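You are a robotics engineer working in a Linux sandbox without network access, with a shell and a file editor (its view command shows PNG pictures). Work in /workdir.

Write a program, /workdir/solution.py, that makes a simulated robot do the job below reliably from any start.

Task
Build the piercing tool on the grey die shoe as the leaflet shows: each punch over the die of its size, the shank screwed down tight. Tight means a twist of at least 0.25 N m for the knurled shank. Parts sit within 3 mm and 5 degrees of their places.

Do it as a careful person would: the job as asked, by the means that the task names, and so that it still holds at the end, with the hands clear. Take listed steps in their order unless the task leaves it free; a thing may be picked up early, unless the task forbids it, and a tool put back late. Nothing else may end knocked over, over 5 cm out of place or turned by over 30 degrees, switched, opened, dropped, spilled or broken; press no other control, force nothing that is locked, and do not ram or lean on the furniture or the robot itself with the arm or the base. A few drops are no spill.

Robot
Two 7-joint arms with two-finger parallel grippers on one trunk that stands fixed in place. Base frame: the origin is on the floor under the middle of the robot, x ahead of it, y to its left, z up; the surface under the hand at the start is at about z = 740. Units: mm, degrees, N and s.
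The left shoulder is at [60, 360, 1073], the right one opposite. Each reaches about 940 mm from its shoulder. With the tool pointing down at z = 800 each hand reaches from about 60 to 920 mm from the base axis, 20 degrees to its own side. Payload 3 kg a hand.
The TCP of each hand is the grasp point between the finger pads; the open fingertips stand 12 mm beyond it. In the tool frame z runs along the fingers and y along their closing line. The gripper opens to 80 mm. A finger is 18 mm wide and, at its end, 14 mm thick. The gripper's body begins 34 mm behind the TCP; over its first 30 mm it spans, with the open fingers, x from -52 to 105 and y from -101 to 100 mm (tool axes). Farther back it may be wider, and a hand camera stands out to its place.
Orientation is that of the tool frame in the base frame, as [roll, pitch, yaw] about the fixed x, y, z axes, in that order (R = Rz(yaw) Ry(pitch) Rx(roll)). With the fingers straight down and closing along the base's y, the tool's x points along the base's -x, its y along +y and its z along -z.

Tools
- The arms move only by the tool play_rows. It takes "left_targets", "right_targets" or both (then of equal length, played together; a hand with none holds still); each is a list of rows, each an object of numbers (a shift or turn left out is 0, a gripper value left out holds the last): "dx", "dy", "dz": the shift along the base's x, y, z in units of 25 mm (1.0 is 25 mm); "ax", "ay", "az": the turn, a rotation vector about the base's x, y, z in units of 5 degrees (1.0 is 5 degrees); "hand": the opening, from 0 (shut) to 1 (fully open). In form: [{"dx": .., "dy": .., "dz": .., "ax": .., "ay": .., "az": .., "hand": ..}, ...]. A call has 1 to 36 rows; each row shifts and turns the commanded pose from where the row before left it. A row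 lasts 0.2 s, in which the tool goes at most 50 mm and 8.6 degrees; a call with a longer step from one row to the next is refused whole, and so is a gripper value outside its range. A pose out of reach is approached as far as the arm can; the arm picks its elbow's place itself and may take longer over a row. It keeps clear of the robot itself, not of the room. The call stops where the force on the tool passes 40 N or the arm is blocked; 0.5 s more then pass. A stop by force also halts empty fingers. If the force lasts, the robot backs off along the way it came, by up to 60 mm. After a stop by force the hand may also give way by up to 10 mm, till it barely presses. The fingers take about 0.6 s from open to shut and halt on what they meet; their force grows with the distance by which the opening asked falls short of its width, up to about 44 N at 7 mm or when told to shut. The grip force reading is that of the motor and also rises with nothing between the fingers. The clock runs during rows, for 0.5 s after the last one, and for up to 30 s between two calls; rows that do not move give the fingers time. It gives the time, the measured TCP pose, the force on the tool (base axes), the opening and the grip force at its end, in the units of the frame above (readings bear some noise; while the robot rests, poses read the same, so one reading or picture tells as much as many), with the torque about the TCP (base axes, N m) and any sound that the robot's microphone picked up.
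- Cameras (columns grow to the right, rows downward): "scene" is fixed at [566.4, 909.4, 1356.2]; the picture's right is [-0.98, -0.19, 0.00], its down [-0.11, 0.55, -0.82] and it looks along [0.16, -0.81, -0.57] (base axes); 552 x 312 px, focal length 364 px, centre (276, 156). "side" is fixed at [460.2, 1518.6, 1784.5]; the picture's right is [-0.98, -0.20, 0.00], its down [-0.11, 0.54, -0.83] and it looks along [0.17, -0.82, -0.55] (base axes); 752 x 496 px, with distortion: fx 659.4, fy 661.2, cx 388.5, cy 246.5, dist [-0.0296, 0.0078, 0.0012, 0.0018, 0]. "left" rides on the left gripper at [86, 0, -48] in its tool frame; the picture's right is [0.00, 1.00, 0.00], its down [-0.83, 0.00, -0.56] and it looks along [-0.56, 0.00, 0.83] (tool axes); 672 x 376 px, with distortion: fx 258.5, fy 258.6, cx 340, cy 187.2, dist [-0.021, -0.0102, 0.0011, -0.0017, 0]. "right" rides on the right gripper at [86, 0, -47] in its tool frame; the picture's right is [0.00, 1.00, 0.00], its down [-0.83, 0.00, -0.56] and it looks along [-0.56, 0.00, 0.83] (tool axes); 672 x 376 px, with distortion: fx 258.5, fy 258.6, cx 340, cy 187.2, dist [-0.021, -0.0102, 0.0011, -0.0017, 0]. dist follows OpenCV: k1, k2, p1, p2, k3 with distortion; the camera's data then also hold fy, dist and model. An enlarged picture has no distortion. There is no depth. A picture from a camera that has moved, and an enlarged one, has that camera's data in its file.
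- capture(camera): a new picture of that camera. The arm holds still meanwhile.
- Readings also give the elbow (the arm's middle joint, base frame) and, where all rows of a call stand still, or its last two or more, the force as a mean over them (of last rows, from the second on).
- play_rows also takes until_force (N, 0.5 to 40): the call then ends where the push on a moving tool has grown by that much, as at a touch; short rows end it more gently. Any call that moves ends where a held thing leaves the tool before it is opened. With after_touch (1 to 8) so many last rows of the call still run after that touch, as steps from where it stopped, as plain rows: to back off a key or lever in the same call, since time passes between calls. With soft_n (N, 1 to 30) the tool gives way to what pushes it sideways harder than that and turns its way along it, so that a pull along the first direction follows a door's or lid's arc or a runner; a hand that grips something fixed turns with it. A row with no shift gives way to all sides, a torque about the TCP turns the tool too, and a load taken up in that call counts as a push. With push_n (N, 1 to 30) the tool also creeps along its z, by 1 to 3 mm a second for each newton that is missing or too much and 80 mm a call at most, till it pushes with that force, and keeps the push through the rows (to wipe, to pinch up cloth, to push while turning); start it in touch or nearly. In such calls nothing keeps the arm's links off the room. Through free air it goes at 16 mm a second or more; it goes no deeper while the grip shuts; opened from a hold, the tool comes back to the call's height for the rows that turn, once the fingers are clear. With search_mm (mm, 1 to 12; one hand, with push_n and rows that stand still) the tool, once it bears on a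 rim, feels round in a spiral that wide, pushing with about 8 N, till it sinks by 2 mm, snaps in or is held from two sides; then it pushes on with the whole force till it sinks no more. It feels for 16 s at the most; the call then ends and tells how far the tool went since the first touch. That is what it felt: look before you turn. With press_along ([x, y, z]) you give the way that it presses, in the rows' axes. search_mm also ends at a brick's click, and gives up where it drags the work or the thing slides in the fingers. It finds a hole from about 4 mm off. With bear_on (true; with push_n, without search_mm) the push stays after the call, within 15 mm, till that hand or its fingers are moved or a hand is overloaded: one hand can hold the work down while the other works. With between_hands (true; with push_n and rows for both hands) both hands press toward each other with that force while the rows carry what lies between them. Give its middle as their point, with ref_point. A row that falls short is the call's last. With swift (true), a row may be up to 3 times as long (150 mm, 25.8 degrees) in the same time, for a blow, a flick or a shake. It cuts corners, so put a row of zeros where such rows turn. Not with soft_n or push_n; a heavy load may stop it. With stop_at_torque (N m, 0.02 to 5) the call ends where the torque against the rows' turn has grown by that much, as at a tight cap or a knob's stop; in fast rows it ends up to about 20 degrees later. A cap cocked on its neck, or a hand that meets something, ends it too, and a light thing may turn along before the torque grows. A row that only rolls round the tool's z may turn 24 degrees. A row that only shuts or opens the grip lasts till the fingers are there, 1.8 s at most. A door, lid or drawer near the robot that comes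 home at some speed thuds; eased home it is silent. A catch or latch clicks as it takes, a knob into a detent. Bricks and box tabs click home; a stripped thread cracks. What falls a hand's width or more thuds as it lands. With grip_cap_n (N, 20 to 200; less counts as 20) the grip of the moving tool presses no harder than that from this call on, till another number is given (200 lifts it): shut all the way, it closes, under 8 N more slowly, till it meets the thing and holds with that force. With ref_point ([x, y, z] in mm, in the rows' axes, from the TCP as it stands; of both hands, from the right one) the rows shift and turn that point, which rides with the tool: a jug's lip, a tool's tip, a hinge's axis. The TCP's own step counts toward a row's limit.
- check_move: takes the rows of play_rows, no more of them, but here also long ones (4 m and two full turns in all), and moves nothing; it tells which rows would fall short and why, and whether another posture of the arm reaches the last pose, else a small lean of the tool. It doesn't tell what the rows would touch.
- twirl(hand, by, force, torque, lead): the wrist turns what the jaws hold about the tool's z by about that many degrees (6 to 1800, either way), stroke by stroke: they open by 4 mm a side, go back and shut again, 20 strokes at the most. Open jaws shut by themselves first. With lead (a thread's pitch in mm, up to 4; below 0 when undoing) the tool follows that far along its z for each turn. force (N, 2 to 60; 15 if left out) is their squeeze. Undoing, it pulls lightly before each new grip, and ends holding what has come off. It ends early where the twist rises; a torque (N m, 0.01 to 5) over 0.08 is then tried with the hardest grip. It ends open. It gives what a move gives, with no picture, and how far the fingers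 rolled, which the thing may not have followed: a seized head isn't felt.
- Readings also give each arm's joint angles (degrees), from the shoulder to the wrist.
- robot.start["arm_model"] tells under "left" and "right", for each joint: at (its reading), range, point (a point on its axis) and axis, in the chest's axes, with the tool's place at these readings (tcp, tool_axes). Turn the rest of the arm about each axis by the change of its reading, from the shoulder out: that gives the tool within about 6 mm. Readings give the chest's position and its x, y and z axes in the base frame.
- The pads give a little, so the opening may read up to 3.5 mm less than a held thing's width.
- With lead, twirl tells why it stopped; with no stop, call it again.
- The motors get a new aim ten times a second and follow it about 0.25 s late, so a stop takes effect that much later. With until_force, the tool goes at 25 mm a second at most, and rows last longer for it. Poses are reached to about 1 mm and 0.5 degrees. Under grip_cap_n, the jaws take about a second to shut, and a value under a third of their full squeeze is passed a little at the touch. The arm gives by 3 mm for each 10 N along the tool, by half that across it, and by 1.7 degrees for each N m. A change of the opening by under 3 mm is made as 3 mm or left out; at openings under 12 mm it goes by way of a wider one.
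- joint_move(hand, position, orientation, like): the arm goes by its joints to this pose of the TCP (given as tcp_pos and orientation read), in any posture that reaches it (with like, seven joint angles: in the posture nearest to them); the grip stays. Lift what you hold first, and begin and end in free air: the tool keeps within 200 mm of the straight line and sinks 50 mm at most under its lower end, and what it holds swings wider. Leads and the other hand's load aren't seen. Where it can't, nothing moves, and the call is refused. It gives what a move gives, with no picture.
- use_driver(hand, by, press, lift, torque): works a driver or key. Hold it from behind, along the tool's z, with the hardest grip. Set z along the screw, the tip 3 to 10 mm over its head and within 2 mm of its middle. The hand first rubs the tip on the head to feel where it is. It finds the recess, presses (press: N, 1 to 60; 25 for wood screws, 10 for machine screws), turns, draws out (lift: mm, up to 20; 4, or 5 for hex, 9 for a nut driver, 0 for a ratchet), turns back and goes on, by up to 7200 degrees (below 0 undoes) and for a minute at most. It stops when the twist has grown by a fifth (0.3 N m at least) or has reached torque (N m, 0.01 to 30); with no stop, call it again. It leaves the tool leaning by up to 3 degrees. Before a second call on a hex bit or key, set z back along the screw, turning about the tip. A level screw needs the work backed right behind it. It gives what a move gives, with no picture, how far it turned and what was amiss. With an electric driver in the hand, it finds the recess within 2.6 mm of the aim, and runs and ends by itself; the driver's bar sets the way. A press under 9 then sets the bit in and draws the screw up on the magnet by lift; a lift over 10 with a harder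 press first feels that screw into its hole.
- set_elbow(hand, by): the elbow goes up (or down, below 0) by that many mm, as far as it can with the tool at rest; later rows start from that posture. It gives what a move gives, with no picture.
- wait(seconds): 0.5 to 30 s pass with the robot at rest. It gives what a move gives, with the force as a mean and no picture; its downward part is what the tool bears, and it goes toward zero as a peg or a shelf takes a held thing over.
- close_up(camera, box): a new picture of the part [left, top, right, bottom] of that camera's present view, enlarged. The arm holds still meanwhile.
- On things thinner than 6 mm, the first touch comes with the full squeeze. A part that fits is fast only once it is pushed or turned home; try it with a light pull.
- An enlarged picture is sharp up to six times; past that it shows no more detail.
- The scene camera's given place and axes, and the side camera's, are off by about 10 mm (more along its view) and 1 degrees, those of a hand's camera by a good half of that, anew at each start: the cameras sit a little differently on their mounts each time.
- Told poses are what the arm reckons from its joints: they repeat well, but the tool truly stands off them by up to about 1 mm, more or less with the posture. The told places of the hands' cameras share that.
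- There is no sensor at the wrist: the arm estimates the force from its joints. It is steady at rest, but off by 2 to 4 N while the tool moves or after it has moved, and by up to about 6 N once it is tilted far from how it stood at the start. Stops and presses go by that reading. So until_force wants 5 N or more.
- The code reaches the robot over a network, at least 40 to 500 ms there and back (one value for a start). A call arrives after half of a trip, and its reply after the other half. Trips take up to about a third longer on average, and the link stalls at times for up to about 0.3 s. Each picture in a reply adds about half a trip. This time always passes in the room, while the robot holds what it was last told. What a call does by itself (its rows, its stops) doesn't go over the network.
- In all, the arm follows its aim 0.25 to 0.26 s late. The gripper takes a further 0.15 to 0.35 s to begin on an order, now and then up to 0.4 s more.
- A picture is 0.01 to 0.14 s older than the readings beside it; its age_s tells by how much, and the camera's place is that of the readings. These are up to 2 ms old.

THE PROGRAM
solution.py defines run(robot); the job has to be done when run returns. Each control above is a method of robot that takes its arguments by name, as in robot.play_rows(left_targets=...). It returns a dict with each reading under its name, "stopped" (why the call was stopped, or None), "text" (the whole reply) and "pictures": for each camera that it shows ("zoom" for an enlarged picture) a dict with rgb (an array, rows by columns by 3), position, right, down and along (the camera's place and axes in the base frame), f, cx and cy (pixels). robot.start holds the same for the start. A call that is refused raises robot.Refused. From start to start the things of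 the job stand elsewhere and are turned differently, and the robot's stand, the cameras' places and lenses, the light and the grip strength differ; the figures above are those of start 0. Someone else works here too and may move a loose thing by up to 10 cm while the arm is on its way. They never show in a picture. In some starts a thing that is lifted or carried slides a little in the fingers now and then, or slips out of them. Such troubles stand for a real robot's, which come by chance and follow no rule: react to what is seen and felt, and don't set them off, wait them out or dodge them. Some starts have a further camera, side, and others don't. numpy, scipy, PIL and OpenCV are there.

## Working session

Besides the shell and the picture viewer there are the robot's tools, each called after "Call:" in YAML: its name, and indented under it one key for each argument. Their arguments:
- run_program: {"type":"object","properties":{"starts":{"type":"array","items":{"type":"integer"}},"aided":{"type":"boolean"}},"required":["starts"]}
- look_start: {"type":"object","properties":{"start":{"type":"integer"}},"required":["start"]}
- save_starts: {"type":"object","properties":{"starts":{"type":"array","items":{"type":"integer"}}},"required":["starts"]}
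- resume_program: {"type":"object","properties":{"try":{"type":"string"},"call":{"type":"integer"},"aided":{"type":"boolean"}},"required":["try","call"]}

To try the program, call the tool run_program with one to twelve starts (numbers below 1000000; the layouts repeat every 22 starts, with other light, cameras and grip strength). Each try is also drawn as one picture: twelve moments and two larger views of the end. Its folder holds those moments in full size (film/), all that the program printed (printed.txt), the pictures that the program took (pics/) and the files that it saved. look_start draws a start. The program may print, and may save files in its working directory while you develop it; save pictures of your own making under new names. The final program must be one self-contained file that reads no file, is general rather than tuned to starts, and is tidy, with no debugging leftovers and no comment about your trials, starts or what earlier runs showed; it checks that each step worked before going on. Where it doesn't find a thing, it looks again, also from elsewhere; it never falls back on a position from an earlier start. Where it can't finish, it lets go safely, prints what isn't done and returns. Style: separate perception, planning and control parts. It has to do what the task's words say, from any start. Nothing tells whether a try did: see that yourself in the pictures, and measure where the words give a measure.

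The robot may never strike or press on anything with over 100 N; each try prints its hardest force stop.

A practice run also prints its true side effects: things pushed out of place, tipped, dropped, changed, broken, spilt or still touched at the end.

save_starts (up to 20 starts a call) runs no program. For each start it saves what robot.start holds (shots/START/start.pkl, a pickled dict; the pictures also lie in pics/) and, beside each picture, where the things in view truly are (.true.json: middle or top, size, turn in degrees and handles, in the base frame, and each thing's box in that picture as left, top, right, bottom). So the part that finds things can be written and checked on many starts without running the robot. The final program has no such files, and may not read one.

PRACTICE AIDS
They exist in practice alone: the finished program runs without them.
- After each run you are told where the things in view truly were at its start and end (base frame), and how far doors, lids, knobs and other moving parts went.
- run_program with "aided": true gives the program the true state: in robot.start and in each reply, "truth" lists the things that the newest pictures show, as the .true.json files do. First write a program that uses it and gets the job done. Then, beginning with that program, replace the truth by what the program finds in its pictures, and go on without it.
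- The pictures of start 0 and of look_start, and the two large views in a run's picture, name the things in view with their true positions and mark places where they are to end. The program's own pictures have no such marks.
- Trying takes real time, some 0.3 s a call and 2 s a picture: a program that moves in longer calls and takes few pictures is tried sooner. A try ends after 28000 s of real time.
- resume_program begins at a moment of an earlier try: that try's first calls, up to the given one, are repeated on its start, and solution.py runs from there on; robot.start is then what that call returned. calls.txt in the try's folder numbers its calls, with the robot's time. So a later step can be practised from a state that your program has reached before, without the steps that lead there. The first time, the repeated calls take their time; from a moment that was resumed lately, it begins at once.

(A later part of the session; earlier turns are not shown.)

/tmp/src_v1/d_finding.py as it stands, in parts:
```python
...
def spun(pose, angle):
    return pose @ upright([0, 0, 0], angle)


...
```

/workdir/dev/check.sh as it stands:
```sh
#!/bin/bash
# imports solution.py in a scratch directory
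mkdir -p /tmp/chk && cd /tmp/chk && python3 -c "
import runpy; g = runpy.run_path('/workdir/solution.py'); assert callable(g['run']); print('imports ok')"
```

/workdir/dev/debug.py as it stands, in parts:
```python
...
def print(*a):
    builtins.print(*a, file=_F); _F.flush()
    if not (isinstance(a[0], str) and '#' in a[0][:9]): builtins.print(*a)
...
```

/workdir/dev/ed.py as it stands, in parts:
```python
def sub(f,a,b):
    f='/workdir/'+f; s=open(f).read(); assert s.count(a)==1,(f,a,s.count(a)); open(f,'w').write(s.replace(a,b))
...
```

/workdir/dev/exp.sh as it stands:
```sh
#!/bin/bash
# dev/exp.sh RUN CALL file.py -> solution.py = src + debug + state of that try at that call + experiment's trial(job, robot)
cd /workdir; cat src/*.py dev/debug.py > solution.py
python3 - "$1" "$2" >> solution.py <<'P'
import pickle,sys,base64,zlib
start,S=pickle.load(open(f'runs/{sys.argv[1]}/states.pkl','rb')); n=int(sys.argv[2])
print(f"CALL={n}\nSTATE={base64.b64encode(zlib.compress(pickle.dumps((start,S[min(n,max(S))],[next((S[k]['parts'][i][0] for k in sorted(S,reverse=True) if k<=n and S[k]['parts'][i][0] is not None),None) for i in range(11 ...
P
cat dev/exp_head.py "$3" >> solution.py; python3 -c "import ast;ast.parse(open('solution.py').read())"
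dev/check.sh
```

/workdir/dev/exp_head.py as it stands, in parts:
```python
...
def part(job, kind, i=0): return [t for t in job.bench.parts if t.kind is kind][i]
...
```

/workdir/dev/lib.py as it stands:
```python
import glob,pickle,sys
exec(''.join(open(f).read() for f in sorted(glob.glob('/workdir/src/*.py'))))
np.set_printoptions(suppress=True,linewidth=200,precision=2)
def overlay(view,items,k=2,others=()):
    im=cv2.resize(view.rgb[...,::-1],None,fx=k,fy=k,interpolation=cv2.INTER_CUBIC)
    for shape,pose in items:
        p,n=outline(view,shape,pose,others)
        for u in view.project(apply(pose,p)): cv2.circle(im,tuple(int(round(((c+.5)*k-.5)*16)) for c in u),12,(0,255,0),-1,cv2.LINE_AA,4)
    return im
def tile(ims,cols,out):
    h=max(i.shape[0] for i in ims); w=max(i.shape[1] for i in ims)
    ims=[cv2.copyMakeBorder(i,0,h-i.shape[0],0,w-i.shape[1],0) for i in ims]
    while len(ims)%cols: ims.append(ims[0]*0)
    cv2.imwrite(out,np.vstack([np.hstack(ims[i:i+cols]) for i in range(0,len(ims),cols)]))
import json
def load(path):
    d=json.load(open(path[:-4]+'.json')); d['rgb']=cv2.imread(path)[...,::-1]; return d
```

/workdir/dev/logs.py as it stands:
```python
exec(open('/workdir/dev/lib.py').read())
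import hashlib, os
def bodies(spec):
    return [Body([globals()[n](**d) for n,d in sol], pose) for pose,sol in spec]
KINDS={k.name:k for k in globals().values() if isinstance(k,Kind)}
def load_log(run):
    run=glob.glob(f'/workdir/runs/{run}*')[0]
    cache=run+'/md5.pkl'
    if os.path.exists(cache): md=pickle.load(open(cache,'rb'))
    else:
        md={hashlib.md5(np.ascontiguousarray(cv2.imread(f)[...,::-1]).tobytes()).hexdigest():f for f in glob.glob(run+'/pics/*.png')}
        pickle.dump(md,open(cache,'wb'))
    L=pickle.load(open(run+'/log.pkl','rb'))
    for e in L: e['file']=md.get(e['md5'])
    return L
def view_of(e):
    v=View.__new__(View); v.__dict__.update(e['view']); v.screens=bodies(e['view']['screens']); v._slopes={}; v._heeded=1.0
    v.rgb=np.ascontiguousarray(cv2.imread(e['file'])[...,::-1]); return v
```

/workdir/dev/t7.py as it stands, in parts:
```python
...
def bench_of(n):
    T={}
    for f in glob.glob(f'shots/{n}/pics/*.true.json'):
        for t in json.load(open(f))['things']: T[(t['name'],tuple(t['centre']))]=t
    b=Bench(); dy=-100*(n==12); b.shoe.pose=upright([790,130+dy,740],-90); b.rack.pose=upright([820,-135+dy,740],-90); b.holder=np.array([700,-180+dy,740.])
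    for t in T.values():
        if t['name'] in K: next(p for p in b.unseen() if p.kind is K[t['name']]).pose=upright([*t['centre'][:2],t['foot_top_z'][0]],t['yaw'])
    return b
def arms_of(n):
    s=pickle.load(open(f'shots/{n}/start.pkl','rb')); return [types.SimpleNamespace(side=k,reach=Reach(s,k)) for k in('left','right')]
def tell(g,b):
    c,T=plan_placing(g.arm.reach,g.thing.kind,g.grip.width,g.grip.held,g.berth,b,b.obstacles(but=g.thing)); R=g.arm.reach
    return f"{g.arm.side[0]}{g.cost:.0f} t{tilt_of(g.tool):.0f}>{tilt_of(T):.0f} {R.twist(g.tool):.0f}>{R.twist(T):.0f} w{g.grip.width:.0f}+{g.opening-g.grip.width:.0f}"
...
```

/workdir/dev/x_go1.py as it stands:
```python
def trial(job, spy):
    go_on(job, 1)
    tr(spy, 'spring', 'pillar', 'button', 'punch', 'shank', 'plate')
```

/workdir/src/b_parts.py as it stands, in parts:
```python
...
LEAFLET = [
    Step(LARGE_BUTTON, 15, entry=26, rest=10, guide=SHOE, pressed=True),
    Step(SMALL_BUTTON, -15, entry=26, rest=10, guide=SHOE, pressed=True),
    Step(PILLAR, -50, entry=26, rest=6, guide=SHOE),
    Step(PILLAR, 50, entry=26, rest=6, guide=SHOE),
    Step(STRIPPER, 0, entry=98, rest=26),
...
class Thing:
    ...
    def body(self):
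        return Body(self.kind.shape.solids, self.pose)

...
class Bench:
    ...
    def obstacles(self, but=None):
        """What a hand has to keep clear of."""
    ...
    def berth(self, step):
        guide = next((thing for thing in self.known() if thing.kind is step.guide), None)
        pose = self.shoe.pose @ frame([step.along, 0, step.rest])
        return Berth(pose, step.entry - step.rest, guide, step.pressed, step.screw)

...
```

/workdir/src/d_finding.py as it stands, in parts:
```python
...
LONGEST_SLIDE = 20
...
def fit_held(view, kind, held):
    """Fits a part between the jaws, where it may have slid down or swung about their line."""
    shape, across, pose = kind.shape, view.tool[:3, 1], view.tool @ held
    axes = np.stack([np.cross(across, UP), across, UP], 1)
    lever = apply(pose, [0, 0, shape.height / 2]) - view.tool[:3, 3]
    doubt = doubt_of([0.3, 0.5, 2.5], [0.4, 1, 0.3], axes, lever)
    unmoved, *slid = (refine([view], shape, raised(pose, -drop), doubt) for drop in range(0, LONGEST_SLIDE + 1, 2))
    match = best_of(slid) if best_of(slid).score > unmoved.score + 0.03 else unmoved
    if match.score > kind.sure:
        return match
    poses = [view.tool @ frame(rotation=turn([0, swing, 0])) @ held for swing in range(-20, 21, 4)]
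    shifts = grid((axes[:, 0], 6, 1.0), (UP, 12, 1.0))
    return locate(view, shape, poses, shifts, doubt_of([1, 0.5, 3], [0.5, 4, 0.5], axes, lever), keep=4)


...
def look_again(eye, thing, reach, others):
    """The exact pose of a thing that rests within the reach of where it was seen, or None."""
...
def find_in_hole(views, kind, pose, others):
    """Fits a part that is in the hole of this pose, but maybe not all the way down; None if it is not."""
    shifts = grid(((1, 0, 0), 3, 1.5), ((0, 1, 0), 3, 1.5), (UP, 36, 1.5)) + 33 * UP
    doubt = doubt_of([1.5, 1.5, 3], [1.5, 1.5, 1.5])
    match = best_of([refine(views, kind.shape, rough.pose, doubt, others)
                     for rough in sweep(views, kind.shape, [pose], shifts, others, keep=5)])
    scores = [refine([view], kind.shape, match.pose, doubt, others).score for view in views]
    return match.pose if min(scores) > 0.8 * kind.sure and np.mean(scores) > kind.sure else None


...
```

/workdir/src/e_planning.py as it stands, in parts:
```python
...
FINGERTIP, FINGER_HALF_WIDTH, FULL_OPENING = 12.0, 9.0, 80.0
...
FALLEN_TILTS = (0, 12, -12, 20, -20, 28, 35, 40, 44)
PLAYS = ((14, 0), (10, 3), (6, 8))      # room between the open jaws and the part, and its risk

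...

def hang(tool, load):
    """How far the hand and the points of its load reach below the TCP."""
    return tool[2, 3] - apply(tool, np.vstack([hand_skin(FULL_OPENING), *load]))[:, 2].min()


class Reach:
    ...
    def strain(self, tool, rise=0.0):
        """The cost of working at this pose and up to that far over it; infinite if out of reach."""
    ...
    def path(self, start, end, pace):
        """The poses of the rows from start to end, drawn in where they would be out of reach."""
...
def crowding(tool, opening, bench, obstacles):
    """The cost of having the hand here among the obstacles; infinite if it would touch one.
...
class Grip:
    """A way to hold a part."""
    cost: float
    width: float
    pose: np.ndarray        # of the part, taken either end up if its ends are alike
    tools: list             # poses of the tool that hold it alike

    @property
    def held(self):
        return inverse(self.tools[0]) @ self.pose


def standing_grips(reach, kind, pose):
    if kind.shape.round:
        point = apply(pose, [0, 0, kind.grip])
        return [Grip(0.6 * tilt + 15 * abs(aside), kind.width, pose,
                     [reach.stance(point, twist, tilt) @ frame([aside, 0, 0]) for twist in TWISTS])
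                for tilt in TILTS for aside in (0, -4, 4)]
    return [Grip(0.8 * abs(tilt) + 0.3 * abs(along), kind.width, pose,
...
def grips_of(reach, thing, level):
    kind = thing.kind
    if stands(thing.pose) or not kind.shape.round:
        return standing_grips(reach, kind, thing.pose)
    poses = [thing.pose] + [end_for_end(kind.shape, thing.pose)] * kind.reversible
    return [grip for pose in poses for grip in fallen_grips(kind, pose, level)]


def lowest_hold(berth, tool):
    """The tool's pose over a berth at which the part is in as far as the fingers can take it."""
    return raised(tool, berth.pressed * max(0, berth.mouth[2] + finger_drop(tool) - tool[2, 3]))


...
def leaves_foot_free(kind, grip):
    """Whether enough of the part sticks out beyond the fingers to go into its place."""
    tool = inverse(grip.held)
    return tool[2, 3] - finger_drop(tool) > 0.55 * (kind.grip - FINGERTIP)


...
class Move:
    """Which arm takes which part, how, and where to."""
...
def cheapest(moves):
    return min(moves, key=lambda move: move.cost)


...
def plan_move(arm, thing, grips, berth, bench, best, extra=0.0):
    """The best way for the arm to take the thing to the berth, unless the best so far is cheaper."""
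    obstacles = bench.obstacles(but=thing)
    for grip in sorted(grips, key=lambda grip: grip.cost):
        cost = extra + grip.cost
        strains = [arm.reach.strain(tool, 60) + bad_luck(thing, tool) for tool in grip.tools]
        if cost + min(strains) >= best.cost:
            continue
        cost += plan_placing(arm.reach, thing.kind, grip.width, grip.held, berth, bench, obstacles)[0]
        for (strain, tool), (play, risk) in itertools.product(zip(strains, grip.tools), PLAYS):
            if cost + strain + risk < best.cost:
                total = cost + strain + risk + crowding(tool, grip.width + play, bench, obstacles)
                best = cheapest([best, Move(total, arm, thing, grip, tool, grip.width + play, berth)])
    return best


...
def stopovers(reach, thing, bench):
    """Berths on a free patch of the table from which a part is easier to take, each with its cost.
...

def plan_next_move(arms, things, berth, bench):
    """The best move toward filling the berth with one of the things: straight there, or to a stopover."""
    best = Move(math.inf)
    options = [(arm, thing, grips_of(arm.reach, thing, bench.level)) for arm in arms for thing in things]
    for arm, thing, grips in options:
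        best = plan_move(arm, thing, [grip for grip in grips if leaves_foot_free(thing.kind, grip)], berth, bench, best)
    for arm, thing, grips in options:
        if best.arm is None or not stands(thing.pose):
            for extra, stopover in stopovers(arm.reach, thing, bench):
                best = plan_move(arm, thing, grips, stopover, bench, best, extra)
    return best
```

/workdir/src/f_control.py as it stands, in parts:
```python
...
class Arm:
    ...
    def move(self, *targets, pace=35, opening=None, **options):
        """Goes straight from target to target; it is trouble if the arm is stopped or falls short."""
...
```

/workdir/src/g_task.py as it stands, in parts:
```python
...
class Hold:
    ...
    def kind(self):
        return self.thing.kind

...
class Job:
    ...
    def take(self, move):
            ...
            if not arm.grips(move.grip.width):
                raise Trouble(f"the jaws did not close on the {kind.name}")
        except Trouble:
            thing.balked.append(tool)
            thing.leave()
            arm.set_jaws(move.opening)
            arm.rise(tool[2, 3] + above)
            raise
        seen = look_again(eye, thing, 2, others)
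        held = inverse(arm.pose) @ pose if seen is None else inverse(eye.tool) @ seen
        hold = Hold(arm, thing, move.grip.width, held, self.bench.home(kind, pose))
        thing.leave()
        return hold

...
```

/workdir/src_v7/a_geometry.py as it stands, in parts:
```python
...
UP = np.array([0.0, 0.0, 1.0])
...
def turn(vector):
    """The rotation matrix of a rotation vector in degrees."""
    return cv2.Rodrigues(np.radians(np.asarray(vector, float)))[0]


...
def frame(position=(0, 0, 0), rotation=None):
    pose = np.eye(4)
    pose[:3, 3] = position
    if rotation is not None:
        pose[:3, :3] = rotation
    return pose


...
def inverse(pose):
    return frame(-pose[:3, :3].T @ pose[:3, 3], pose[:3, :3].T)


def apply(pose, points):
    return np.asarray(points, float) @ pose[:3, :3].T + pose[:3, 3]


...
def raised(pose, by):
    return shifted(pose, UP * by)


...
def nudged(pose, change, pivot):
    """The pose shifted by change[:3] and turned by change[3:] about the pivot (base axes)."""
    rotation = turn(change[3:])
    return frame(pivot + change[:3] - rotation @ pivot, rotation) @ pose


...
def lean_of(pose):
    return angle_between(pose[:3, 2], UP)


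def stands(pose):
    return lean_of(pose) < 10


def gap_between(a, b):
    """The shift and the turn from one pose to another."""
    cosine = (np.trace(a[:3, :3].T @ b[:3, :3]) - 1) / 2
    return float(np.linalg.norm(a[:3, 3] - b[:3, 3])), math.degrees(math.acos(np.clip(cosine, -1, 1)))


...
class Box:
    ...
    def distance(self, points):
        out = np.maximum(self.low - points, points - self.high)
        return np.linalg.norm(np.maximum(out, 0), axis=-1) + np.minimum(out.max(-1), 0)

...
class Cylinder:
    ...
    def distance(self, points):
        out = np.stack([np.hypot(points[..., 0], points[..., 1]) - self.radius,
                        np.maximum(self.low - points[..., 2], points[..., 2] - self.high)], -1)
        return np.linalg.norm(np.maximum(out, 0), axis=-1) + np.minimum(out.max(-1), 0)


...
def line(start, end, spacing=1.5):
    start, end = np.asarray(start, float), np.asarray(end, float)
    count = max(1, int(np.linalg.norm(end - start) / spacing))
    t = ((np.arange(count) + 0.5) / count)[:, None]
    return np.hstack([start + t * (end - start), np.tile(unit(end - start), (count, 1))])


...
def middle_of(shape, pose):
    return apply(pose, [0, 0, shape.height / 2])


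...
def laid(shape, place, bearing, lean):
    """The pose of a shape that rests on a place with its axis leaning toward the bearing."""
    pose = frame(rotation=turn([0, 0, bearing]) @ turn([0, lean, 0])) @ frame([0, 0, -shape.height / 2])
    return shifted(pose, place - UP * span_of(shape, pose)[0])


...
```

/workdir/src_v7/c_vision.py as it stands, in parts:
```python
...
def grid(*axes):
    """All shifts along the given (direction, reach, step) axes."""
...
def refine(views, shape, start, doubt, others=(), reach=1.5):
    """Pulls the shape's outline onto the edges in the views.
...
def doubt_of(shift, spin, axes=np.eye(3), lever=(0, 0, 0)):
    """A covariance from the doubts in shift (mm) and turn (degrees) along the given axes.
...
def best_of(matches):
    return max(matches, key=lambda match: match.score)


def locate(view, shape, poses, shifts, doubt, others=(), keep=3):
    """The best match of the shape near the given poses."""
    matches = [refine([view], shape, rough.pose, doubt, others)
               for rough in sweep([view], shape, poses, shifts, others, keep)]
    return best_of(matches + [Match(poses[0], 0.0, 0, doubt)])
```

```bash
cd /workdir; nproc; cat > dev/t34.py <<'E'
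exec(open('/workdir/dev/logs.py').read())
from multiprocessing import Pool
cv2.setNumThreads(1)
def fit_held2(view, kind, held):
    shape, across, pose = kind.shape, view.tool[:3, 1], view.tool @ held
    axes = np.stack([np.cross(across, UP), across, UP], 1)
    lever = apply(pose, [0, 0, shape.height / 2]) - view.tool[:3, 3]
    doubt = doubt_of([0.3, 0.5, 2.5], [0.4, 1, 0.3], axes, lever)
    unmoved = refine([view], shape, pose, doubt)
    slid = best_of([refine([view], shape, raised(pose, -drop), doubt) for drop in range(-6, LONGEST_SLIDE + 1, 2)])
    match = slid if slid.score > unmoved.score + 0.03 else unmoved
    if match.score > 1.3 * kind.sure:
        return match, match
    poses = [view.tool @ frame(rotation=turn([0, swing, 0])) @ held for swing in range(-20, 21, 4)]
    shifts = grid((axes[:, 0], 6, 1.0), (UP, 12, 1.0))
    return match, locate(view, shape, poses, shifts, doubt_of([1, 0.5, 3], [2, 4, 0.5], axes, lever), keep=4)
def tru(e):
    ts=[t for t in e['truth'] or [] if all(k in t['name'] for k in e['kind'].split()[-3:])]
    return min(ts,key=lambda t:np.linalg.norm(e['pose'][:3,3]-t['centre'])) if ts else None
def one(run):
    out=[]
    for e in load_log(run):
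        if e['tag']!='held' or not e['file']: continue
        k=KINDS[e['kind']]; v=view_of(e); t=tru(e)
        if t is None: continue
        m,w=fit_held2(v,k,inverse(v.tool)@e['rough'])
        err=lambda p:(middle_of(k.shape,p)-t['centre']).round(1)
        if gap_between(m.pose,e['pose'])[0]>0.7 or w is not m or np.linalg.norm(err(m.pose))>3:
            out.append(f"{run} {e['n']} {k.name} tilt{t['tilt']} old {e['score']:.2f} {err(e['pose'])} new {m.score:.2f} {err(m.pose)}"+(f" wide {w.score:.2f} {err(w.pose)} l{lean_of(w.pose):.0f}" if w is not m else ''))
        else: out.append(None)
    return out
runs=[os.path.basename(d) for d in sorted(glob.glob('/workdir/runs/06[1789]_*')+glob.glob('/workdir/runs/054_*'))]
_g=glob.glob
glob.glob=lambda p:_g(p[:-1]) if p.endswith('*') else _g(p)
with Pool(4) as P: R=sum(P.map(one,runs),[])
print(len(R)); print('\n'.join(r for r in R if r))
E
time OMP_NUM_THREADS=1 OPENBLAS_NUM_THREADS=1 python3 dev/t34.py
```

```text
2
383
054_start18 489 shank tilt60 old 0.39 [-0.5 -1.2  1.2] new 0.39 [-0.5 -1.2  1.2] wide 0.40 [ 0.6 -1.7  1.6] l58
054_start3 332 die spring tilt150 old 0.45 [ 2.1  0.8 -4.2] new 0.45 [ 2.1  0.8 -4.2]
054_start7 250 stripper plate tilt0 old 0.42 [-0.1 -1.2 -0.1] new 0.42 [-0.1 -1.2 -0.1] wide 0.50 [-0.3  0.2  0.6] l1
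054_start7 343 die spring tilt150 old 0.68 [-1.5 -0.7 -0. ] new 0.31 [ 2.5  0.1 -2.6] wide 0.69 [-1.6 -0.5 -0. ] l21
054_start7 529 shank tilt61 old 0.66 [ 0.2 -0.2  0.9] new 0.19 [ 6.7 -1.7 -7.4] wide 0.67 [ 0.2 -0.2  0.9] l61
054_start7 548 shank tilt3 old 0.42 [-0.8 -0.4 -0.5] new 0.42 [-0.8 -0.4 -0.5] wide 0.46 [0.  0.7 0.4] l5
061_start0 425 shank tilt62 old 0.37 [ 0.   0.7 -0.1] new 0.37 [ 0.   0.7 -0.1] wide 0.38 [0.5 0.9 0.2] l60
061_start0 487 shank tilt61 old 0.37 [-0.3 -0.2  0.2] new 0.37 [-0.3 -0.2  0.2] wide 0.39 [0.4 0.  0.6] l59
061_start13 308 die spring tilt90 old 0.41 [ 1.4 -1.6 -1.4] new 0.41 [ 1.4 -1.6 -1.4] wide 0.63 [-0.3  0.2  0.4] l90
061_start15 493 shank tilt60 old 0.37 [ 0.3 -0.3  0. ] new 0.37 [ 0.3 -0.3  0. ] wide 0.40 [-2.7  0.4 -1.5] l61
067_start12 270 guide pillar tilt1 old 0.55 [-3.5 -1.3 -2. ] new 0.55 [-3.5 -1.3 -2. ]
067_start12 280 guide pillar tilt4 old 0.55 [-3.1 -1.5 -1.7] new 0.55 [-3.1 -1.5 -1.7]
068_start226 383 die spring tilt1 old 0.44 [-3.2  1.3  1.1] new 0.44 [-3.2  1.3  1.1]
069_start12 336 large punch tilt4 old 0.36 [-12.   -9.8   0. ] new 0.43 [-0.5 -1.9  0.3]
069_start12 338 large punch tilt22 old 0.33 [-11.5  -6.1  -5.7] new 0.33 [-11.5  -6.1  -5.7] wide 0.66 [-0.9 -1.3  0.3] l22
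069_start3 256 stripper plate tilt6 old 0.61 [-0.3  1.1  0.7] new 0.24 [0.  0.1 5.4] wide 0.61 [-0.3  1.1  0.7] l6
069_start3 258 stripper plate tilt4 old 0.57 [ 0.3 -0.4  0.3] new 0.24 [-0.5  1.2  0.6] wide 0.57 [ 0.3 -0.4  0.3] l4
069_start5 322 die spring tilt9 old 0.61 [-0.2  0.2  0.2] new 0.38 [1.2 0.2 0.9] wide 0.62 [-0.2  0.2  0.2] l9
069_start7 286 die spring tilt90 old 0.64 [-1.6  0.5  1. ] new 0.32 [ 1.8  1.4 -1.3] wide 0.64 [-1.6  0.5  1. ] l90
real	1m0.613s
user	1m51.350s
sys	0m4.756s
```

```bash
cd /workdir; python3 - <<'E'
exec(open('/workdir/dev/ed.py').read())
sub('src/d_finding.py','where it may have slid down or swung about their line','where it may have slid up or down or swung about their line')
sub('src/d_finding.py','''    unmoved, *slid = (refine([view], shape, raised(pose, -drop), doubt) for drop in range(0, LONGEST_SLIDE + 1, 2))
    match = best_of(slid) if best_of(slid).score > unmoved.score + 0.03 else unmoved
    if match.score > kind.sure:
''','''    unmoved = refine([view], shape, pose, doubt)
    slid = best_of([refine([view], shape, raised(pose, -drop), doubt) for drop in range(-6, LONGEST_SLIDE + 1, 2)])
    match = slid if slid.score > unmoved.score + 0.03 else unmoved
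    if match.score > 1.3 * kind.sure:
''')
sub('src/d_finding.py','''    return locate(view, shape, poses, shifts, doubt_of([1, 0.5, 3], [0.5, 4, 0.5], axes, lever), keep=4)
''','''    swung = locate(view, shape, poses, shifts, doubt_of([1, 0.5, 3], [2, 4, 0.5], axes, lever), keep=4)
    return swung if swung.score > match.score + 0.05 else match
''')
sub('src/d_finding.py','min(scores) > 0.8 * kind.sure and np.mean(scores) > kind.sure','min(scores) > 0.8 * kind.sure and np.mean(scores) > 1.2 * kind.sure')
E
rm -rf src_v8; cp -r src src_v8
cat > dev/t35.py <<'E'
exec(open('/workdir/dev/t7.py').read().split("if __name__")[0])
from multiprocessing import Pool
def stage(n,k):
    b=bench_of(n)
    for step in LEAFLET[:k]:
        t=next(t for t in b.parts if t.kind is step.kind and not t.fitted); t.pose=b.berth(step).pose; t.fitted=True
    return b,next(t for t in b.parts if t.kind is LEAFLET[k].kind and not t.fitted)
def can(arms,b,t,skews):
    obs=b.obstacles(but=t)
    for g in grips_of(arms[0].reach,t,b.level):
        for s in skews:
            tool=spun(g.tools[0],s) if False else frame(g.tools[0][:3,3],turn(UP*s)@g.tools[0][:3,:3])
            op=round(g.width/math.cos(math.radians(s))+24*abs(math.tan(math.radians(s))))+6
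            for a in arms:
                if a.reach.strain(tool,60)<math.inf and crowding(tool,op,b,obs)<math.inf: return True
    return False
def one(i):
    r=np.random.default_rng(i); k=r.choice([2,3,8,9]); b,t=stage(0,k); arms=arms_of(0)
    while True:
        p=np.array([r.uniform(680,930),r.uniform(-300,120),740]); t.pose=laid(t.kind.shape,p,r.uniform(0,360),t.kind.rests[0])
        if min(o.distance(apply(t.pose,t.kind.shape.hull)).min() for o in b.obstacles(but=t))>0 and min(o.distance(apply(t.pose,line([0,0,0],UP*t.kind.shape.height)[:,:3])).min() for o in b.obstacles(but=t))>6: break
    return p[0],can(arms,b,t,[0]),can(arms,b,t,[0,20,-20]),can(arms,b,t,[0,20,-20,38,-38])
with Pool(2) as P: R=np.array(P.map(one,range(240)),float)
for lo,hi in((680,760),(760,820),(820,880),(880,930)):
    m=(R[:,0]>=lo)&(R[:,0]<hi); print(lo,hi,m.sum(),R[m,1:].mean(0))
E
time OMP_NUM_THREADS=1 OPENBLAS_NUM_THREADS=1 python3 dev/t35.py
```

```text
680 760 82 [1. 1. 1.]
760 820 23 [0.87 0.96 0.96]
820 880 44 [0.34 0.55 0.61]
880 930 91 [0.33 0.45 0.52]
real	2m18.319s
user	4m30.767s
sys	0m0.221s
```

```bash
cd /workdir; grep -h "RECOVER" runs/054_start14/log.txt runs/05[78]_start14/log.txt | tail -2 | cut -c1-100; grep "RECOVER small punch" runs/068_start5/log.txt | tail -1 | cut -c1-100;  cat > dev/t36.py <<'E'
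exec(open('/workdir/dev/t35.py').read().split("def one")[0])
for n,k,p,bs in ((3,9,(861.7,-3.4),[53]),(12,3,(905,-37),[0]),(14,2,(871,1),range(0,180,30)),(5,9,(863,194),range(0,360,45))):
    b,t=stage(n,k); arms=arms_of(n); out=[]
    for br in bs:
        t.pose=laid(t.kind.shape,np.array([*p,740.]),br,t.kind.rests[0])
        out.append((br,*[int(can(arms,b,t,s)) for s in ([0],[20,-20],[30,-30],[42,-42])]))
    print(n,t.kind.name,out)
E
python3 dev/t36.py
```

```text
 908.4 #573 RECOVER guide pillar None
 972.0 #620 RECOVER guide pillar None
1758.8 #802 RECOVER small punch 0.00 [913.21  -7.7  772.03] b-2 l31 err[  50.21 -201.7    27.03] til
3 small punch [(53, 0, 1, 0, 0)]
12 guide pillar [(0, 0, 0, 1, 0)]
14 guide pillar [(0, 0, 0, 0, 0), (30, 0, 0, 0, 0), (60, 0, 0, 0, 0), (90, 0, 0, 0, 0), (120, 0, 0, 0, 0), (150, 0, 1, 0, 0)]
5 small punch [(0, 1, 0, 0, 0), (45, 0, 0, 0, 0), (90, 0, 0, 0, 0), (135, 0, 0, 0, 0), (180, 0, 0, 0, 0), (225, 0, 0, 0, 0), (270, 0, 0, 0, 0), (315, 0, 0, 0, 0)]
```

```bash
cd /workdir; grep -n -A6 "^def nudged\|^def spun" src/a_geometry.py; python3 - <<'E'
exec(open('/workdir/dev/ed.py').read())
f='src/e_planning.py'
sub(f,'''PLAYS = (''','''SKEWS = (12, -12, 20, -20, 28, -28, 36, -36)
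PLAYS = (''')
sub(f,'''    tools: list             # poses of the tool that hold it alike

    @property
    def held(self):
        return inverse(self.tools[0]) @ self.pose
''','''    tools: list             # poses of the tool that hold it alike
    skew: float = 0.0       # by how much the closing jaws swing it round on the table

    @property
    def held(self):
        return inverse(self.tools[0]) @ swung(self.pose, self.skew, self.tools[0])

    @property
    def span(self):
        """The least opening that goes round the part."""
        skew = math.radians(abs(self.skew))
        return self.width / math.cos(skew) + 2.7 * FINGER_HALF_WIDTH * math.tan(skew)
''')
sub(f,'''def hang(tool, load):''','''def swung(pose, angle, tool):
    """The pose, turned about the vertical through the tool's TCP."""
    return nudged(pose, np.r_[0, 0, 0, UP * angle], tool[:3, 3])


def hang(tool, load):''')
sub(f,'''def lowest_hold(berth, tool):''','''def skewed_grips(grips, thing, bench):
    """These grips of a slim, lying part with the jaws askew, where it has room to swing into line with them."""
    obstacles = bench.obstacles(but=thing)
    slim = [grip for grip in grips if grip.width < 2 * FINGER_HALF_WIDTH and not stands(grip.pose)]
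    for grip, skew in itertools.product(slim, SKEWS):
        tool = swung(grip.tools[0], skew, grip.tools[0])
        points = apply(swung(grip.pose, skew, tool), thing.kind.shape.hull)
        if min(body.distance(points).min() for body in obstacles) > 0:
            yield Grip(grip.cost + abs(skew) / 2, grip.width, grip.pose, [tool], skew)


def lowest_hold(berth, tool):''')
sub(f,'''                total = cost + strain + risk + crowding(tool, grip.width + play, bench, obstacles)
                best = cheapest([best, Move(total, arm, thing, grip, tool, grip.width + play, berth)])
''','''                total = cost + strain + risk + crowding(tool, grip.span + play, bench, obstacles)
                best = cheapest([best, Move(total, arm, thing, grip, tool, grip.span + play, berth)])
''')
s=open('/workdir/'+f).read(); i=s.index('def plan_next_move')
s=s[:i]+'''def plan_among(options, berth, bench):
    """The best move with these (arm, thing, grips): straight to the berth, or to a stopover."""
    best = Move(math.inf)
    for arm, thing, grips in options:
        best = plan_move(arm, thing, [grip for grip in grips if leaves_foot_free(thing.kind, grip)], berth, bench, best)
    for arm, thing, grips in options:
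        if best.arm is None or not stands(thing.pose):
            for extra, stopover in stopovers(arm.reach, thing, bench):
                best = plan_move(arm, thing, grips, stopover, bench, best, extra)
    return best


def plan_next_move(arms, things, berth, bench):
    """The best move toward filling the berth with one of the things; with the jaws askew only for want of another."""
    options = [(arm, thing, grips_of(arm.reach, thing, bench.level)) for arm in arms for thing in things]
    best = plan_among(options, berth, bench)
    if best.arm is None:
        options = [(arm, thing, list(skewed_grips(grips, thing, bench))) for arm, thing, grips in options]
        best = plan_among(options, berth, bench)
    return best


'''
open('/workdir/'+f,'w').write(s)
sub('src/g_task.py','''            raise
        seen = look_again(eye, thing, 2, others)
''','''            raise
        thing.pose = pose = swung(pose, move.grip.skew, tool)
        seen = look_again(eye, thing, 2, others)
''')
sub('src/d_finding.py','''    swung = locate(view, shape, poses, shifts, doubt_of([1, 0.5, 3], [2, 4, 0.5], axes, lever), keep=4)
    return swung if swung.score > match.score + 0.05 else match
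''','''    turned = locate(view, shape, poses, shifts, doubt_of([1, 0.5, 3], [2, 4, 0.5], axes, lever), keep=4)
    return turned if turned.score > match.score + 0.05 else match
''')
E
awk 'length>120' src/*.py; python3 dev/t7.py 0 1 2 3 4 5 6 7 8 12 > /tmp/after.txt; diff <(sed 's/ [0-9.]*s$//' /tmp/before.txt) <(sed 's/ [0-9.]*s$//' /tmp/after.txt) && echo same
cat > dev/t36.py <<'E'
exec(open('/workdir/dev/t35.py').read().split("def one")[0])
for n,k,p,bs in ((3,9,(861.7,-3.4),[53]),(12,3,(905,-37),[0]),(14,2,(871,1),[60,150])):
    b,t=stage(n,k); arms=arms_of(n); berth=b.berth(LEAFLET[k])
    for br in bs:
        t.pose=laid(t.kind.shape,np.array([*p,740.]),br,t.kind.rests[0]); t0=time.time()
        g=plan_next_move(arms,[t],berth,b)
        print(n,t.kind.name,br,'none' if g.arm is None else tell(g,b)+' STOP'*(g.berth is not berth)+f' skew {g.grip.skew}',f'{time.time()-t0:.1f}')
E
python3 dev/t36.py; dev/exp.sh 069_start3 469 dev/x_go1.py
```

```text
75:def spun(pose, angle):
76-    return pose @ upright([0, 0, 0], angle)
77-
78-
79:def nudged(pose, change, pivot):
80-    """The pose shifted by change[:3] and turned by change[3:] about the pivot (base axes)."""
81-    rotation = turn(change[3:])
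82-    return frame(pivot + change[:3] - rotation @ pivot, rotation) @ pose
83-
84-
85-def angle_between(a, b):
same
3 small punch 53 r183 t28>8 -190>14 w8+23 STOP skew -20 3.5
12 guide pillar 0 r78 t35>-55 -186>5 w16+29 skew 28 2.9
14 guide pillar 60 none 2.8
14 guide pillar 150 l92 t40>-50 -150>14 w16+35 skew 36 3.7
imports ok
```

Call:
resume_program:
  try: "069_start3"
  call: 469
  aided: true

```text
start 3: the program ran to its end; ended at 1168 s after 74 calls; force stops 0; side effects: none; picture: runs/070_start3/film.png
truly, at the start (base frame, mm): stripper plate middle [617.0, 345.0, 747.0], turned -68.0 degrees; top plate middle [729.0, 333.0, 748.0], turned -112.0 degrees; guide pillar middle [820.0, -60.0, 790.0], turned -90.0 degrees; small die button middle [721.0, 54.0, 748.0], turned -84.0 degrees; blue die spring middle [865.0, 316.0, 756.0], turned -56.0 degrees; small punch middle [820.0, -160.0, 777.0], turned -90.0 degrees; guide pillar middle [820.0, -110.0, 790.0], turned -90.0 degrees; large die button middle [698.0, -16.0, 748.0], turned -90.0 degrees; blue die spring middle [824.0, 434.0, 756.0], turned -64.0 degrees; large punch middle [820.0, -210.0, 777.0], turned -90.0 degrees; knurled shank middle [700.0, -180.0, 772.0], turned -90.0 degrees
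truly, at the end (base frame, mm): stripper plate middle [790.0, 130.0, 773.0], turned -90.0 degrees; top plate middle [789.0, 129.0, 820.0], turned -90.0 degrees; guide pillar middle [790.0, 180.0, 792.0], turned -76.0 degrees; small die button middle [790.0, 145.0, 758.0], turned -78.0 degrees; blue die spring middle [790.0, 180.0, 796.0], turned -87.0 degrees; small punch middle [789.0, 145.0, 804.0], turned -124.0 degrees; guide pillar middle [790.0, 80.0, 792.0], turned -74.0 degrees; large die button middle [790.0, 115.0, 758.0], turned -80.0 degrees; blue die spring middle [790.0, 80.0, 796.0], turned -102.0 degrees; large punch middle [789.0, 114.0, 804.0], turned -68.0 degrees; knurled shank middle [700.0, -180.0, 772.0], turned -90.0 degrees; leaflet middle [1087.0, 96.0, 873.0], turned -70.0 degrees
Aiming again: the small punch does not find its way in.
     [('ipper plate', [790.0, 130.0, 773.0], -90.0, 0), ('top plate', [789.0, 129.0, 820.0], -90.0, 0), ('uide pillar', [790.0, 180.0, 792.0], -76.0, 1), (' die button', [790.0, 145.0, 758.0], -78.0, 0), (' die spring', [790.0, 180.0, 796.0], -87.0, 0), ('small punch', [789.0, 145.0, 804.0], -124.0, 0), ('uide pillar', [790.0, 80.0, 792.0], -74.0, 0), (' die button', [790.0, 115.0, 758.0], -80.0, 0), (' die spring', [790.0, 80.0, 796.0], -102.0, 0), ('large punch', [789.0, 114.0, 804.0], -68.0, 1), ('urled shank', [700.0, -180.0, 772.0], -90.0, 0)]
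```

```bash
cd /workdir; grep -E "PLAN|took|held|grip " runs/070_start3/log.txt | cut -c1-150 | head -12; dev/exp.sh 067_start12 295 dev/x_go1.py
```

```text
1018.6 #484 PLAN small punch right cost 184 twist -191 tilt 28 at [847.65 -22.76 756.29] w8 lean 88 STOPOVER [ 740.85 -409.51  765.83] lean 108
1048.2 #491   grip r [847.6 -23.7 755.9] h-148 t27.9 r0.0 F[-1.1  4.1  2.6] w6.8 22.8 M [-0.61 -0.09 -0.21]
1048.2 #492   took r [847.6 -23.7 755.9] h-148 t27.9 r0.0 F[-1.1  4.1  2.6] w6.8 grip 22.8 held [-12.86   3.5    6.42]
1060.7 #496   held small punch 0.42 n138 [ 739.29 -408.08  792.33] d[-2.51  0.52  6.78] y-19.3 l117.4 err[0.41 2.91 4.13] tilt112
1064.8 #498   held small punch 0.39 n136 [ 741.   -409.12  786.15] d[-0.03  0.06  0.07] y-19.0 l107.2 err[0.95 2.38 4.39] tilt102
1074.8 #503 PLAN small punch right cost 39 twist -165 tilt 44 at [ 685.39 -391.73  756.35] w13 lean 88 
1093.4 #509   grip r [ 681.8 -391.8  755.9] h159 t44.0 r-0.0 F[-1.3  1.5  2.4] w12.2 22.6 M [-0.06 -0.05  0.1 ]
1093.4 #510   took r [ 681.8 -391.8  755.9] h159 t44.0 r-0.0 F[-1.3  1.5  2.4] w12.2 grip 22.6 held [36.57 -0.47 52.75]
1102.6 #513   held small punch 0.63 n127 [788.87 145.33 848.2 ] d[-0.88 -0.72  0.02] y50.4 l0.5 err[-0.92  1.51  1.2 ] tilt0
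1134.2 #524   held small punch 0.64 n126 [790.49 145.76 852.15] d[0.65 0.89 3.96] y50.0 l0.9 err[-0.91  0.44  1.14] tilt3
imports ok
```

Call:
resume_program:
  try: "067_start12"
  call: 295
  aided: true

```text
start 12: the program ran to its end; ended at 804 s after 117 calls; force stops 0; side effects: none; picture: runs/071_start12/film.png
truly, at the start (base frame, mm): stripper plate middle [648.0, 279.0, 747.0], turned -79.0 degrees; top plate middle [754.0, 204.0, 748.0], turned -77.0 degrees; guide pillar middle [820.0, -160.0, 790.0], turned -90.0 degrees; small die button middle [635.0, -10.0, 748.0], turned -123.0 degrees; blue die spring middle [843.0, 183.0, 756.0], turned -64.0 degrees; small punch middle [820.0, -260.0, 777.0], turned -90.0 degrees; guide pillar middle [820.0, -210.0, 790.0], turned -90.0 degrees; large die button middle [644.0, -57.0, 748.0], turned -110.0 degrees; blue die spring middle [921.0, 219.0, 756.0], turned -70.0 degrees; large punch middle [820.0, -310.0, 777.0], turned -90.0 degrees; knurled shank middle [700.0, -280.0, 772.0], turned -90.0 degrees
truly, at the end (base frame, mm): stripper plate middle [648.0, 279.0, 747.0], turned -79.0 degrees; top plate middle [754.0, 204.0, 748.0], turned -77.0 degrees; guide pillar middle [790.0, -20.0, 792.0], turned 140.0 degrees; small die button middle [790.0, 45.0, 758.0], turned -120.0 degrees; blue die spring middle [843.0, 183.0, 756.0], turned -64.0 degrees; small punch middle [820.0, -260.0, 777.0], turned -90.0 degrees; guide pillar middle [790.0, 80.0, 792.0], turned -71.0 degrees; large die button middle [790.0, 15.0, 758.0], turned -102.0 degrees; blue die spring middle [921.0, 219.0, 756.0], turned -70.0 degrees; large punch middle [820.0, -310.0, 777.0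], turned -90.0 degrees; knurled shank middle [700.0, -280.0, 772.0], turned -90.0 degrees; leaflet middle [1088.0, -76.0, 873.0], turned -72.0 degrees
Trying again to fit the guide pillar: no hand can take the guide pillar.
Trying again to fit the guide pillar: no hand can take the guide pillar.
Trying again to fit the guide pillar: no hand can take the guide pillar.
Trying again to fit the guide pillar: no hand can take the guide pillar.
Trying again to fit the guide pillar: no hand can take the guide pillar.
Trying again to fit the guide pillar: the right arm was stopped: stopped in row 5 (right hand): the held thing left the tool; the commanded pose is now the measured one.
     [('ipper plate', [648.0, 279.0, 747.0], -79.0, 0), ('top plate', [754.0, 204.0, 748.0], -77.0, 0), ('uide pillar', [790.0, -20.0, 792.0], 140.0, 0), (' die button', [790.0, 45.0, 758.0], -120.0, 0), (' die spring', [843.0, 183.0, 756.0], -64.0, 0), ('small punch', [820.0, -260.0, 777.0], -90.0, 0), ('uide pillar', [790.0, 80.0, 792.0], -71.0, 0), (' die button', [790.0, 15.0, 758.0], -102.0, 0), (' die spring', [921.0, 219.0, 756.0], -70.0, 0), ('large punch', [820.0, -310.0, 777.0], -90.0, 0), ('urled shank', [700.0, -280.0, 772.0], -90.0, 0)]
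```

```bash
cd /workdir; grep -E "PLAN|took|held|RECOVER|grip r" runs/071_start12/log.txt | cut -c1-150 | head -20; python3 - <<'E'
exec(open('/workdir/dev/ed.py').read())
sub('src/e_planning.py','SKEWS = (12, -12, 20, -20, 28, -28, 36, -36)','SKEWS = [sign * skew for skew in range(8, 41, 4) for sign in (1, -1)]')
E
python3 dev/t36.py
```

```text
 584.2 #318 RECOVER guide pillar 0.00 [909.69 -35.42 748.03] b-180 l90 err[4.69 2.58 0.03] tilt90
 610.1 #327 RECOVER guide pillar 0.00 [909.24 -35.3  748.03] b-180 l90 err[4.24 2.7  0.03] tilt90
 636.2 #336 RECOVER guide pillar 0.00 [909.74 -35.46 748.03] b-180 l90 err[4.74 2.54 0.03] tilt90
 662.0 #345 RECOVER guide pillar 0.00 [909.42 -35.39 748.03] b-180 l90 err[4.42 2.61 0.03] tilt90
 688.0 #354 RECOVER guide pillar 0.00 [909.55 -35.31 748.03] b180 l90 err[4.55 2.69 0.03] tilt90
 714.1 #363 RECOVER guide pillar 0.00 [909.01 -38.63 748.03] b0 l90 err[ 4.01 -0.63  0.03] tilt90
 714.1 #363 PLAN guide pillar right cost 68 twist -187 tilt 35 at [877.01 -38.67 756.52] w16 lean 90 
 731.2 #371   grip r [872.7 -38.8 756.2] h-152 t35.2 r-0.0 F[ 0.5 -0.8  0.1] w15.4 22.9 M [-0.01 -0.09  0.37]
 731.2 #372   took r [872.7 -38.8 756.2] h-152 t35.2 r-0.0 F[ 0.5 -0.8  0.1] w15.4 grip 22.9 held [58.31  1.02 51.  ]
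 731.2 #373   ! ['stopped in row 5 (right hand): the held thing left the tool; the commanded pose is now the measured one']
Trying again to fit the guide pillar: the right arm was stopped: stopped in row 5 (right hand): the held thing left the tool; the commanded pose is no
 754.9 #382 RECOVER guide pillar 0.00 [902.54 -25.16 748.03] b-150 l90 err[2.54 0.84 0.03] tilt90
 754.9 #382 PLAN guide pillar right cost 47 twist -189 tilt 35 at [874.89 -41.28 756.52] w16 lean 90 
 773.3 #393   grip r [872.4 -43.2 756.6] h-150 t34.9 r-0.1 F[ 1.7 -0.4  0.2] w15.4 22.8 M [-0.1  -0.16  0.18]
 773.3 #394   took r [872.4 -43.2 756.6] h-150 t34.9 r-0.1 F[ 1.7 -0.4  0.2] w15.4 grip 22.8 held [59.63  0.85 51.74]
 785.2 #398   held guide pillar 0.50 n163 [789.19 -19.22 785.76] d[-0.43  0.06 -0.32] y20.7 l0.3 err[0.4  1.89 0.76] tilt0
3 small punch 53 r183 t28>8 -190>14 w8+23 STOP skew -20 6.0
12 guide pillar 0 r78 t35>-55 -186>5 w16+29 skew 28 5.0
14 guide pillar 60 none 5.1
14 guide pillar 150 l92 t40>-50 -150>14 w16+35 skew 36 6.4
```

```bash
cd /workdir && cat dev/build.sh && dev/build.sh && wc -l solution.py && awk 'length>120' solution.py | head && grep -n -i -E "debug|trial|practice|earlier run|start [0-9]|open\(|imwrite|truth|pickle|TODO" solution.py | head -20; python -m pyflakes solution.py 2>&1 | head
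```

```text
#!/bin/bash
# dev/build.sh [d]  -> solution.py (d = with development logging)
cd /workdir; cat src/*.py > solution.py; [ "$1" = d ] && cat dev/debug.py >> solution.py; python3 -c "import ast;ast.parse(open('solution.py').read())"; wc -l solution.py
dev/check.sh
2168 solution.py
imports ok
2168 solution.py
python3.13: No module named pyflakes
```

```bash
cd /workdir && cat dev/check.sh; cp -r src src_v9; cp solution.py solution_v9.py; sed -n 1,60p solution.py
```

```text
#!/bin/bash
# imports solution.py in a scratch directory
mkdir -p /tmp/chk && cd /tmp/chk && python3 -c "
import runpy; g = runpy.run_path('/workdir/solution.py'); assert callable(g['run']); print('imports ok')"
"""Builds the piercing tool on the die shoe, step by step as its leaflet shows.

Units are mm, degrees, N and s. Poses are 4 x 4 matrices in the base frame. A part's own frame
has its origin in the middle of its foot and z up; the x of a plate points to its large hole.
"""
import functools
import itertools
import math
from dataclasses import dataclass, field

import cv2
import numpy as np
from scipy.optimize import least_squares
from scipy.spatial.transform import Rotation

# ----------------------------------------------------------------------------------------------
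# Geometry
# ----------------------------------------------------------------------------------------------

UP = np.array([0.0, 0.0, 1.0])
TABLE_HEIGHT = 740.0


def unit(v):
    v = np.asarray(v, float)
    return v / np.maximum(np.linalg.norm(v, axis=-1, keepdims=True), 1e-12)


def turn(vector):
    """The rotation matrix of a rotation vector in degrees."""
    return cv2.Rodrigues(np.radians(np.asarray(vector, float)))[0]


def turn_vector(matrix):
    return Rotation.from_matrix(matrix).as_rotvec(degrees=True)


def frame(position=(0, 0, 0), rotation=None):
    pose = np.eye(4)
    pose[:3, 3] = position
    if rotation is not None:
        pose[:3, :3] = rotation
    return pose


def upright(position, yaw=0.0):
    return frame(position, turn([0, 0, yaw]))


def inverse(pose):
    return frame(-pose[:3, :3].T @ pose[:3, 3], pose[:3, :3].T)


def apply(pose, points):
    return np.asarray(points, float) @ pose[:3, :3].T + pose[:3, 3]


def shifted(pose, by):
    return frame(by) @ pose
```

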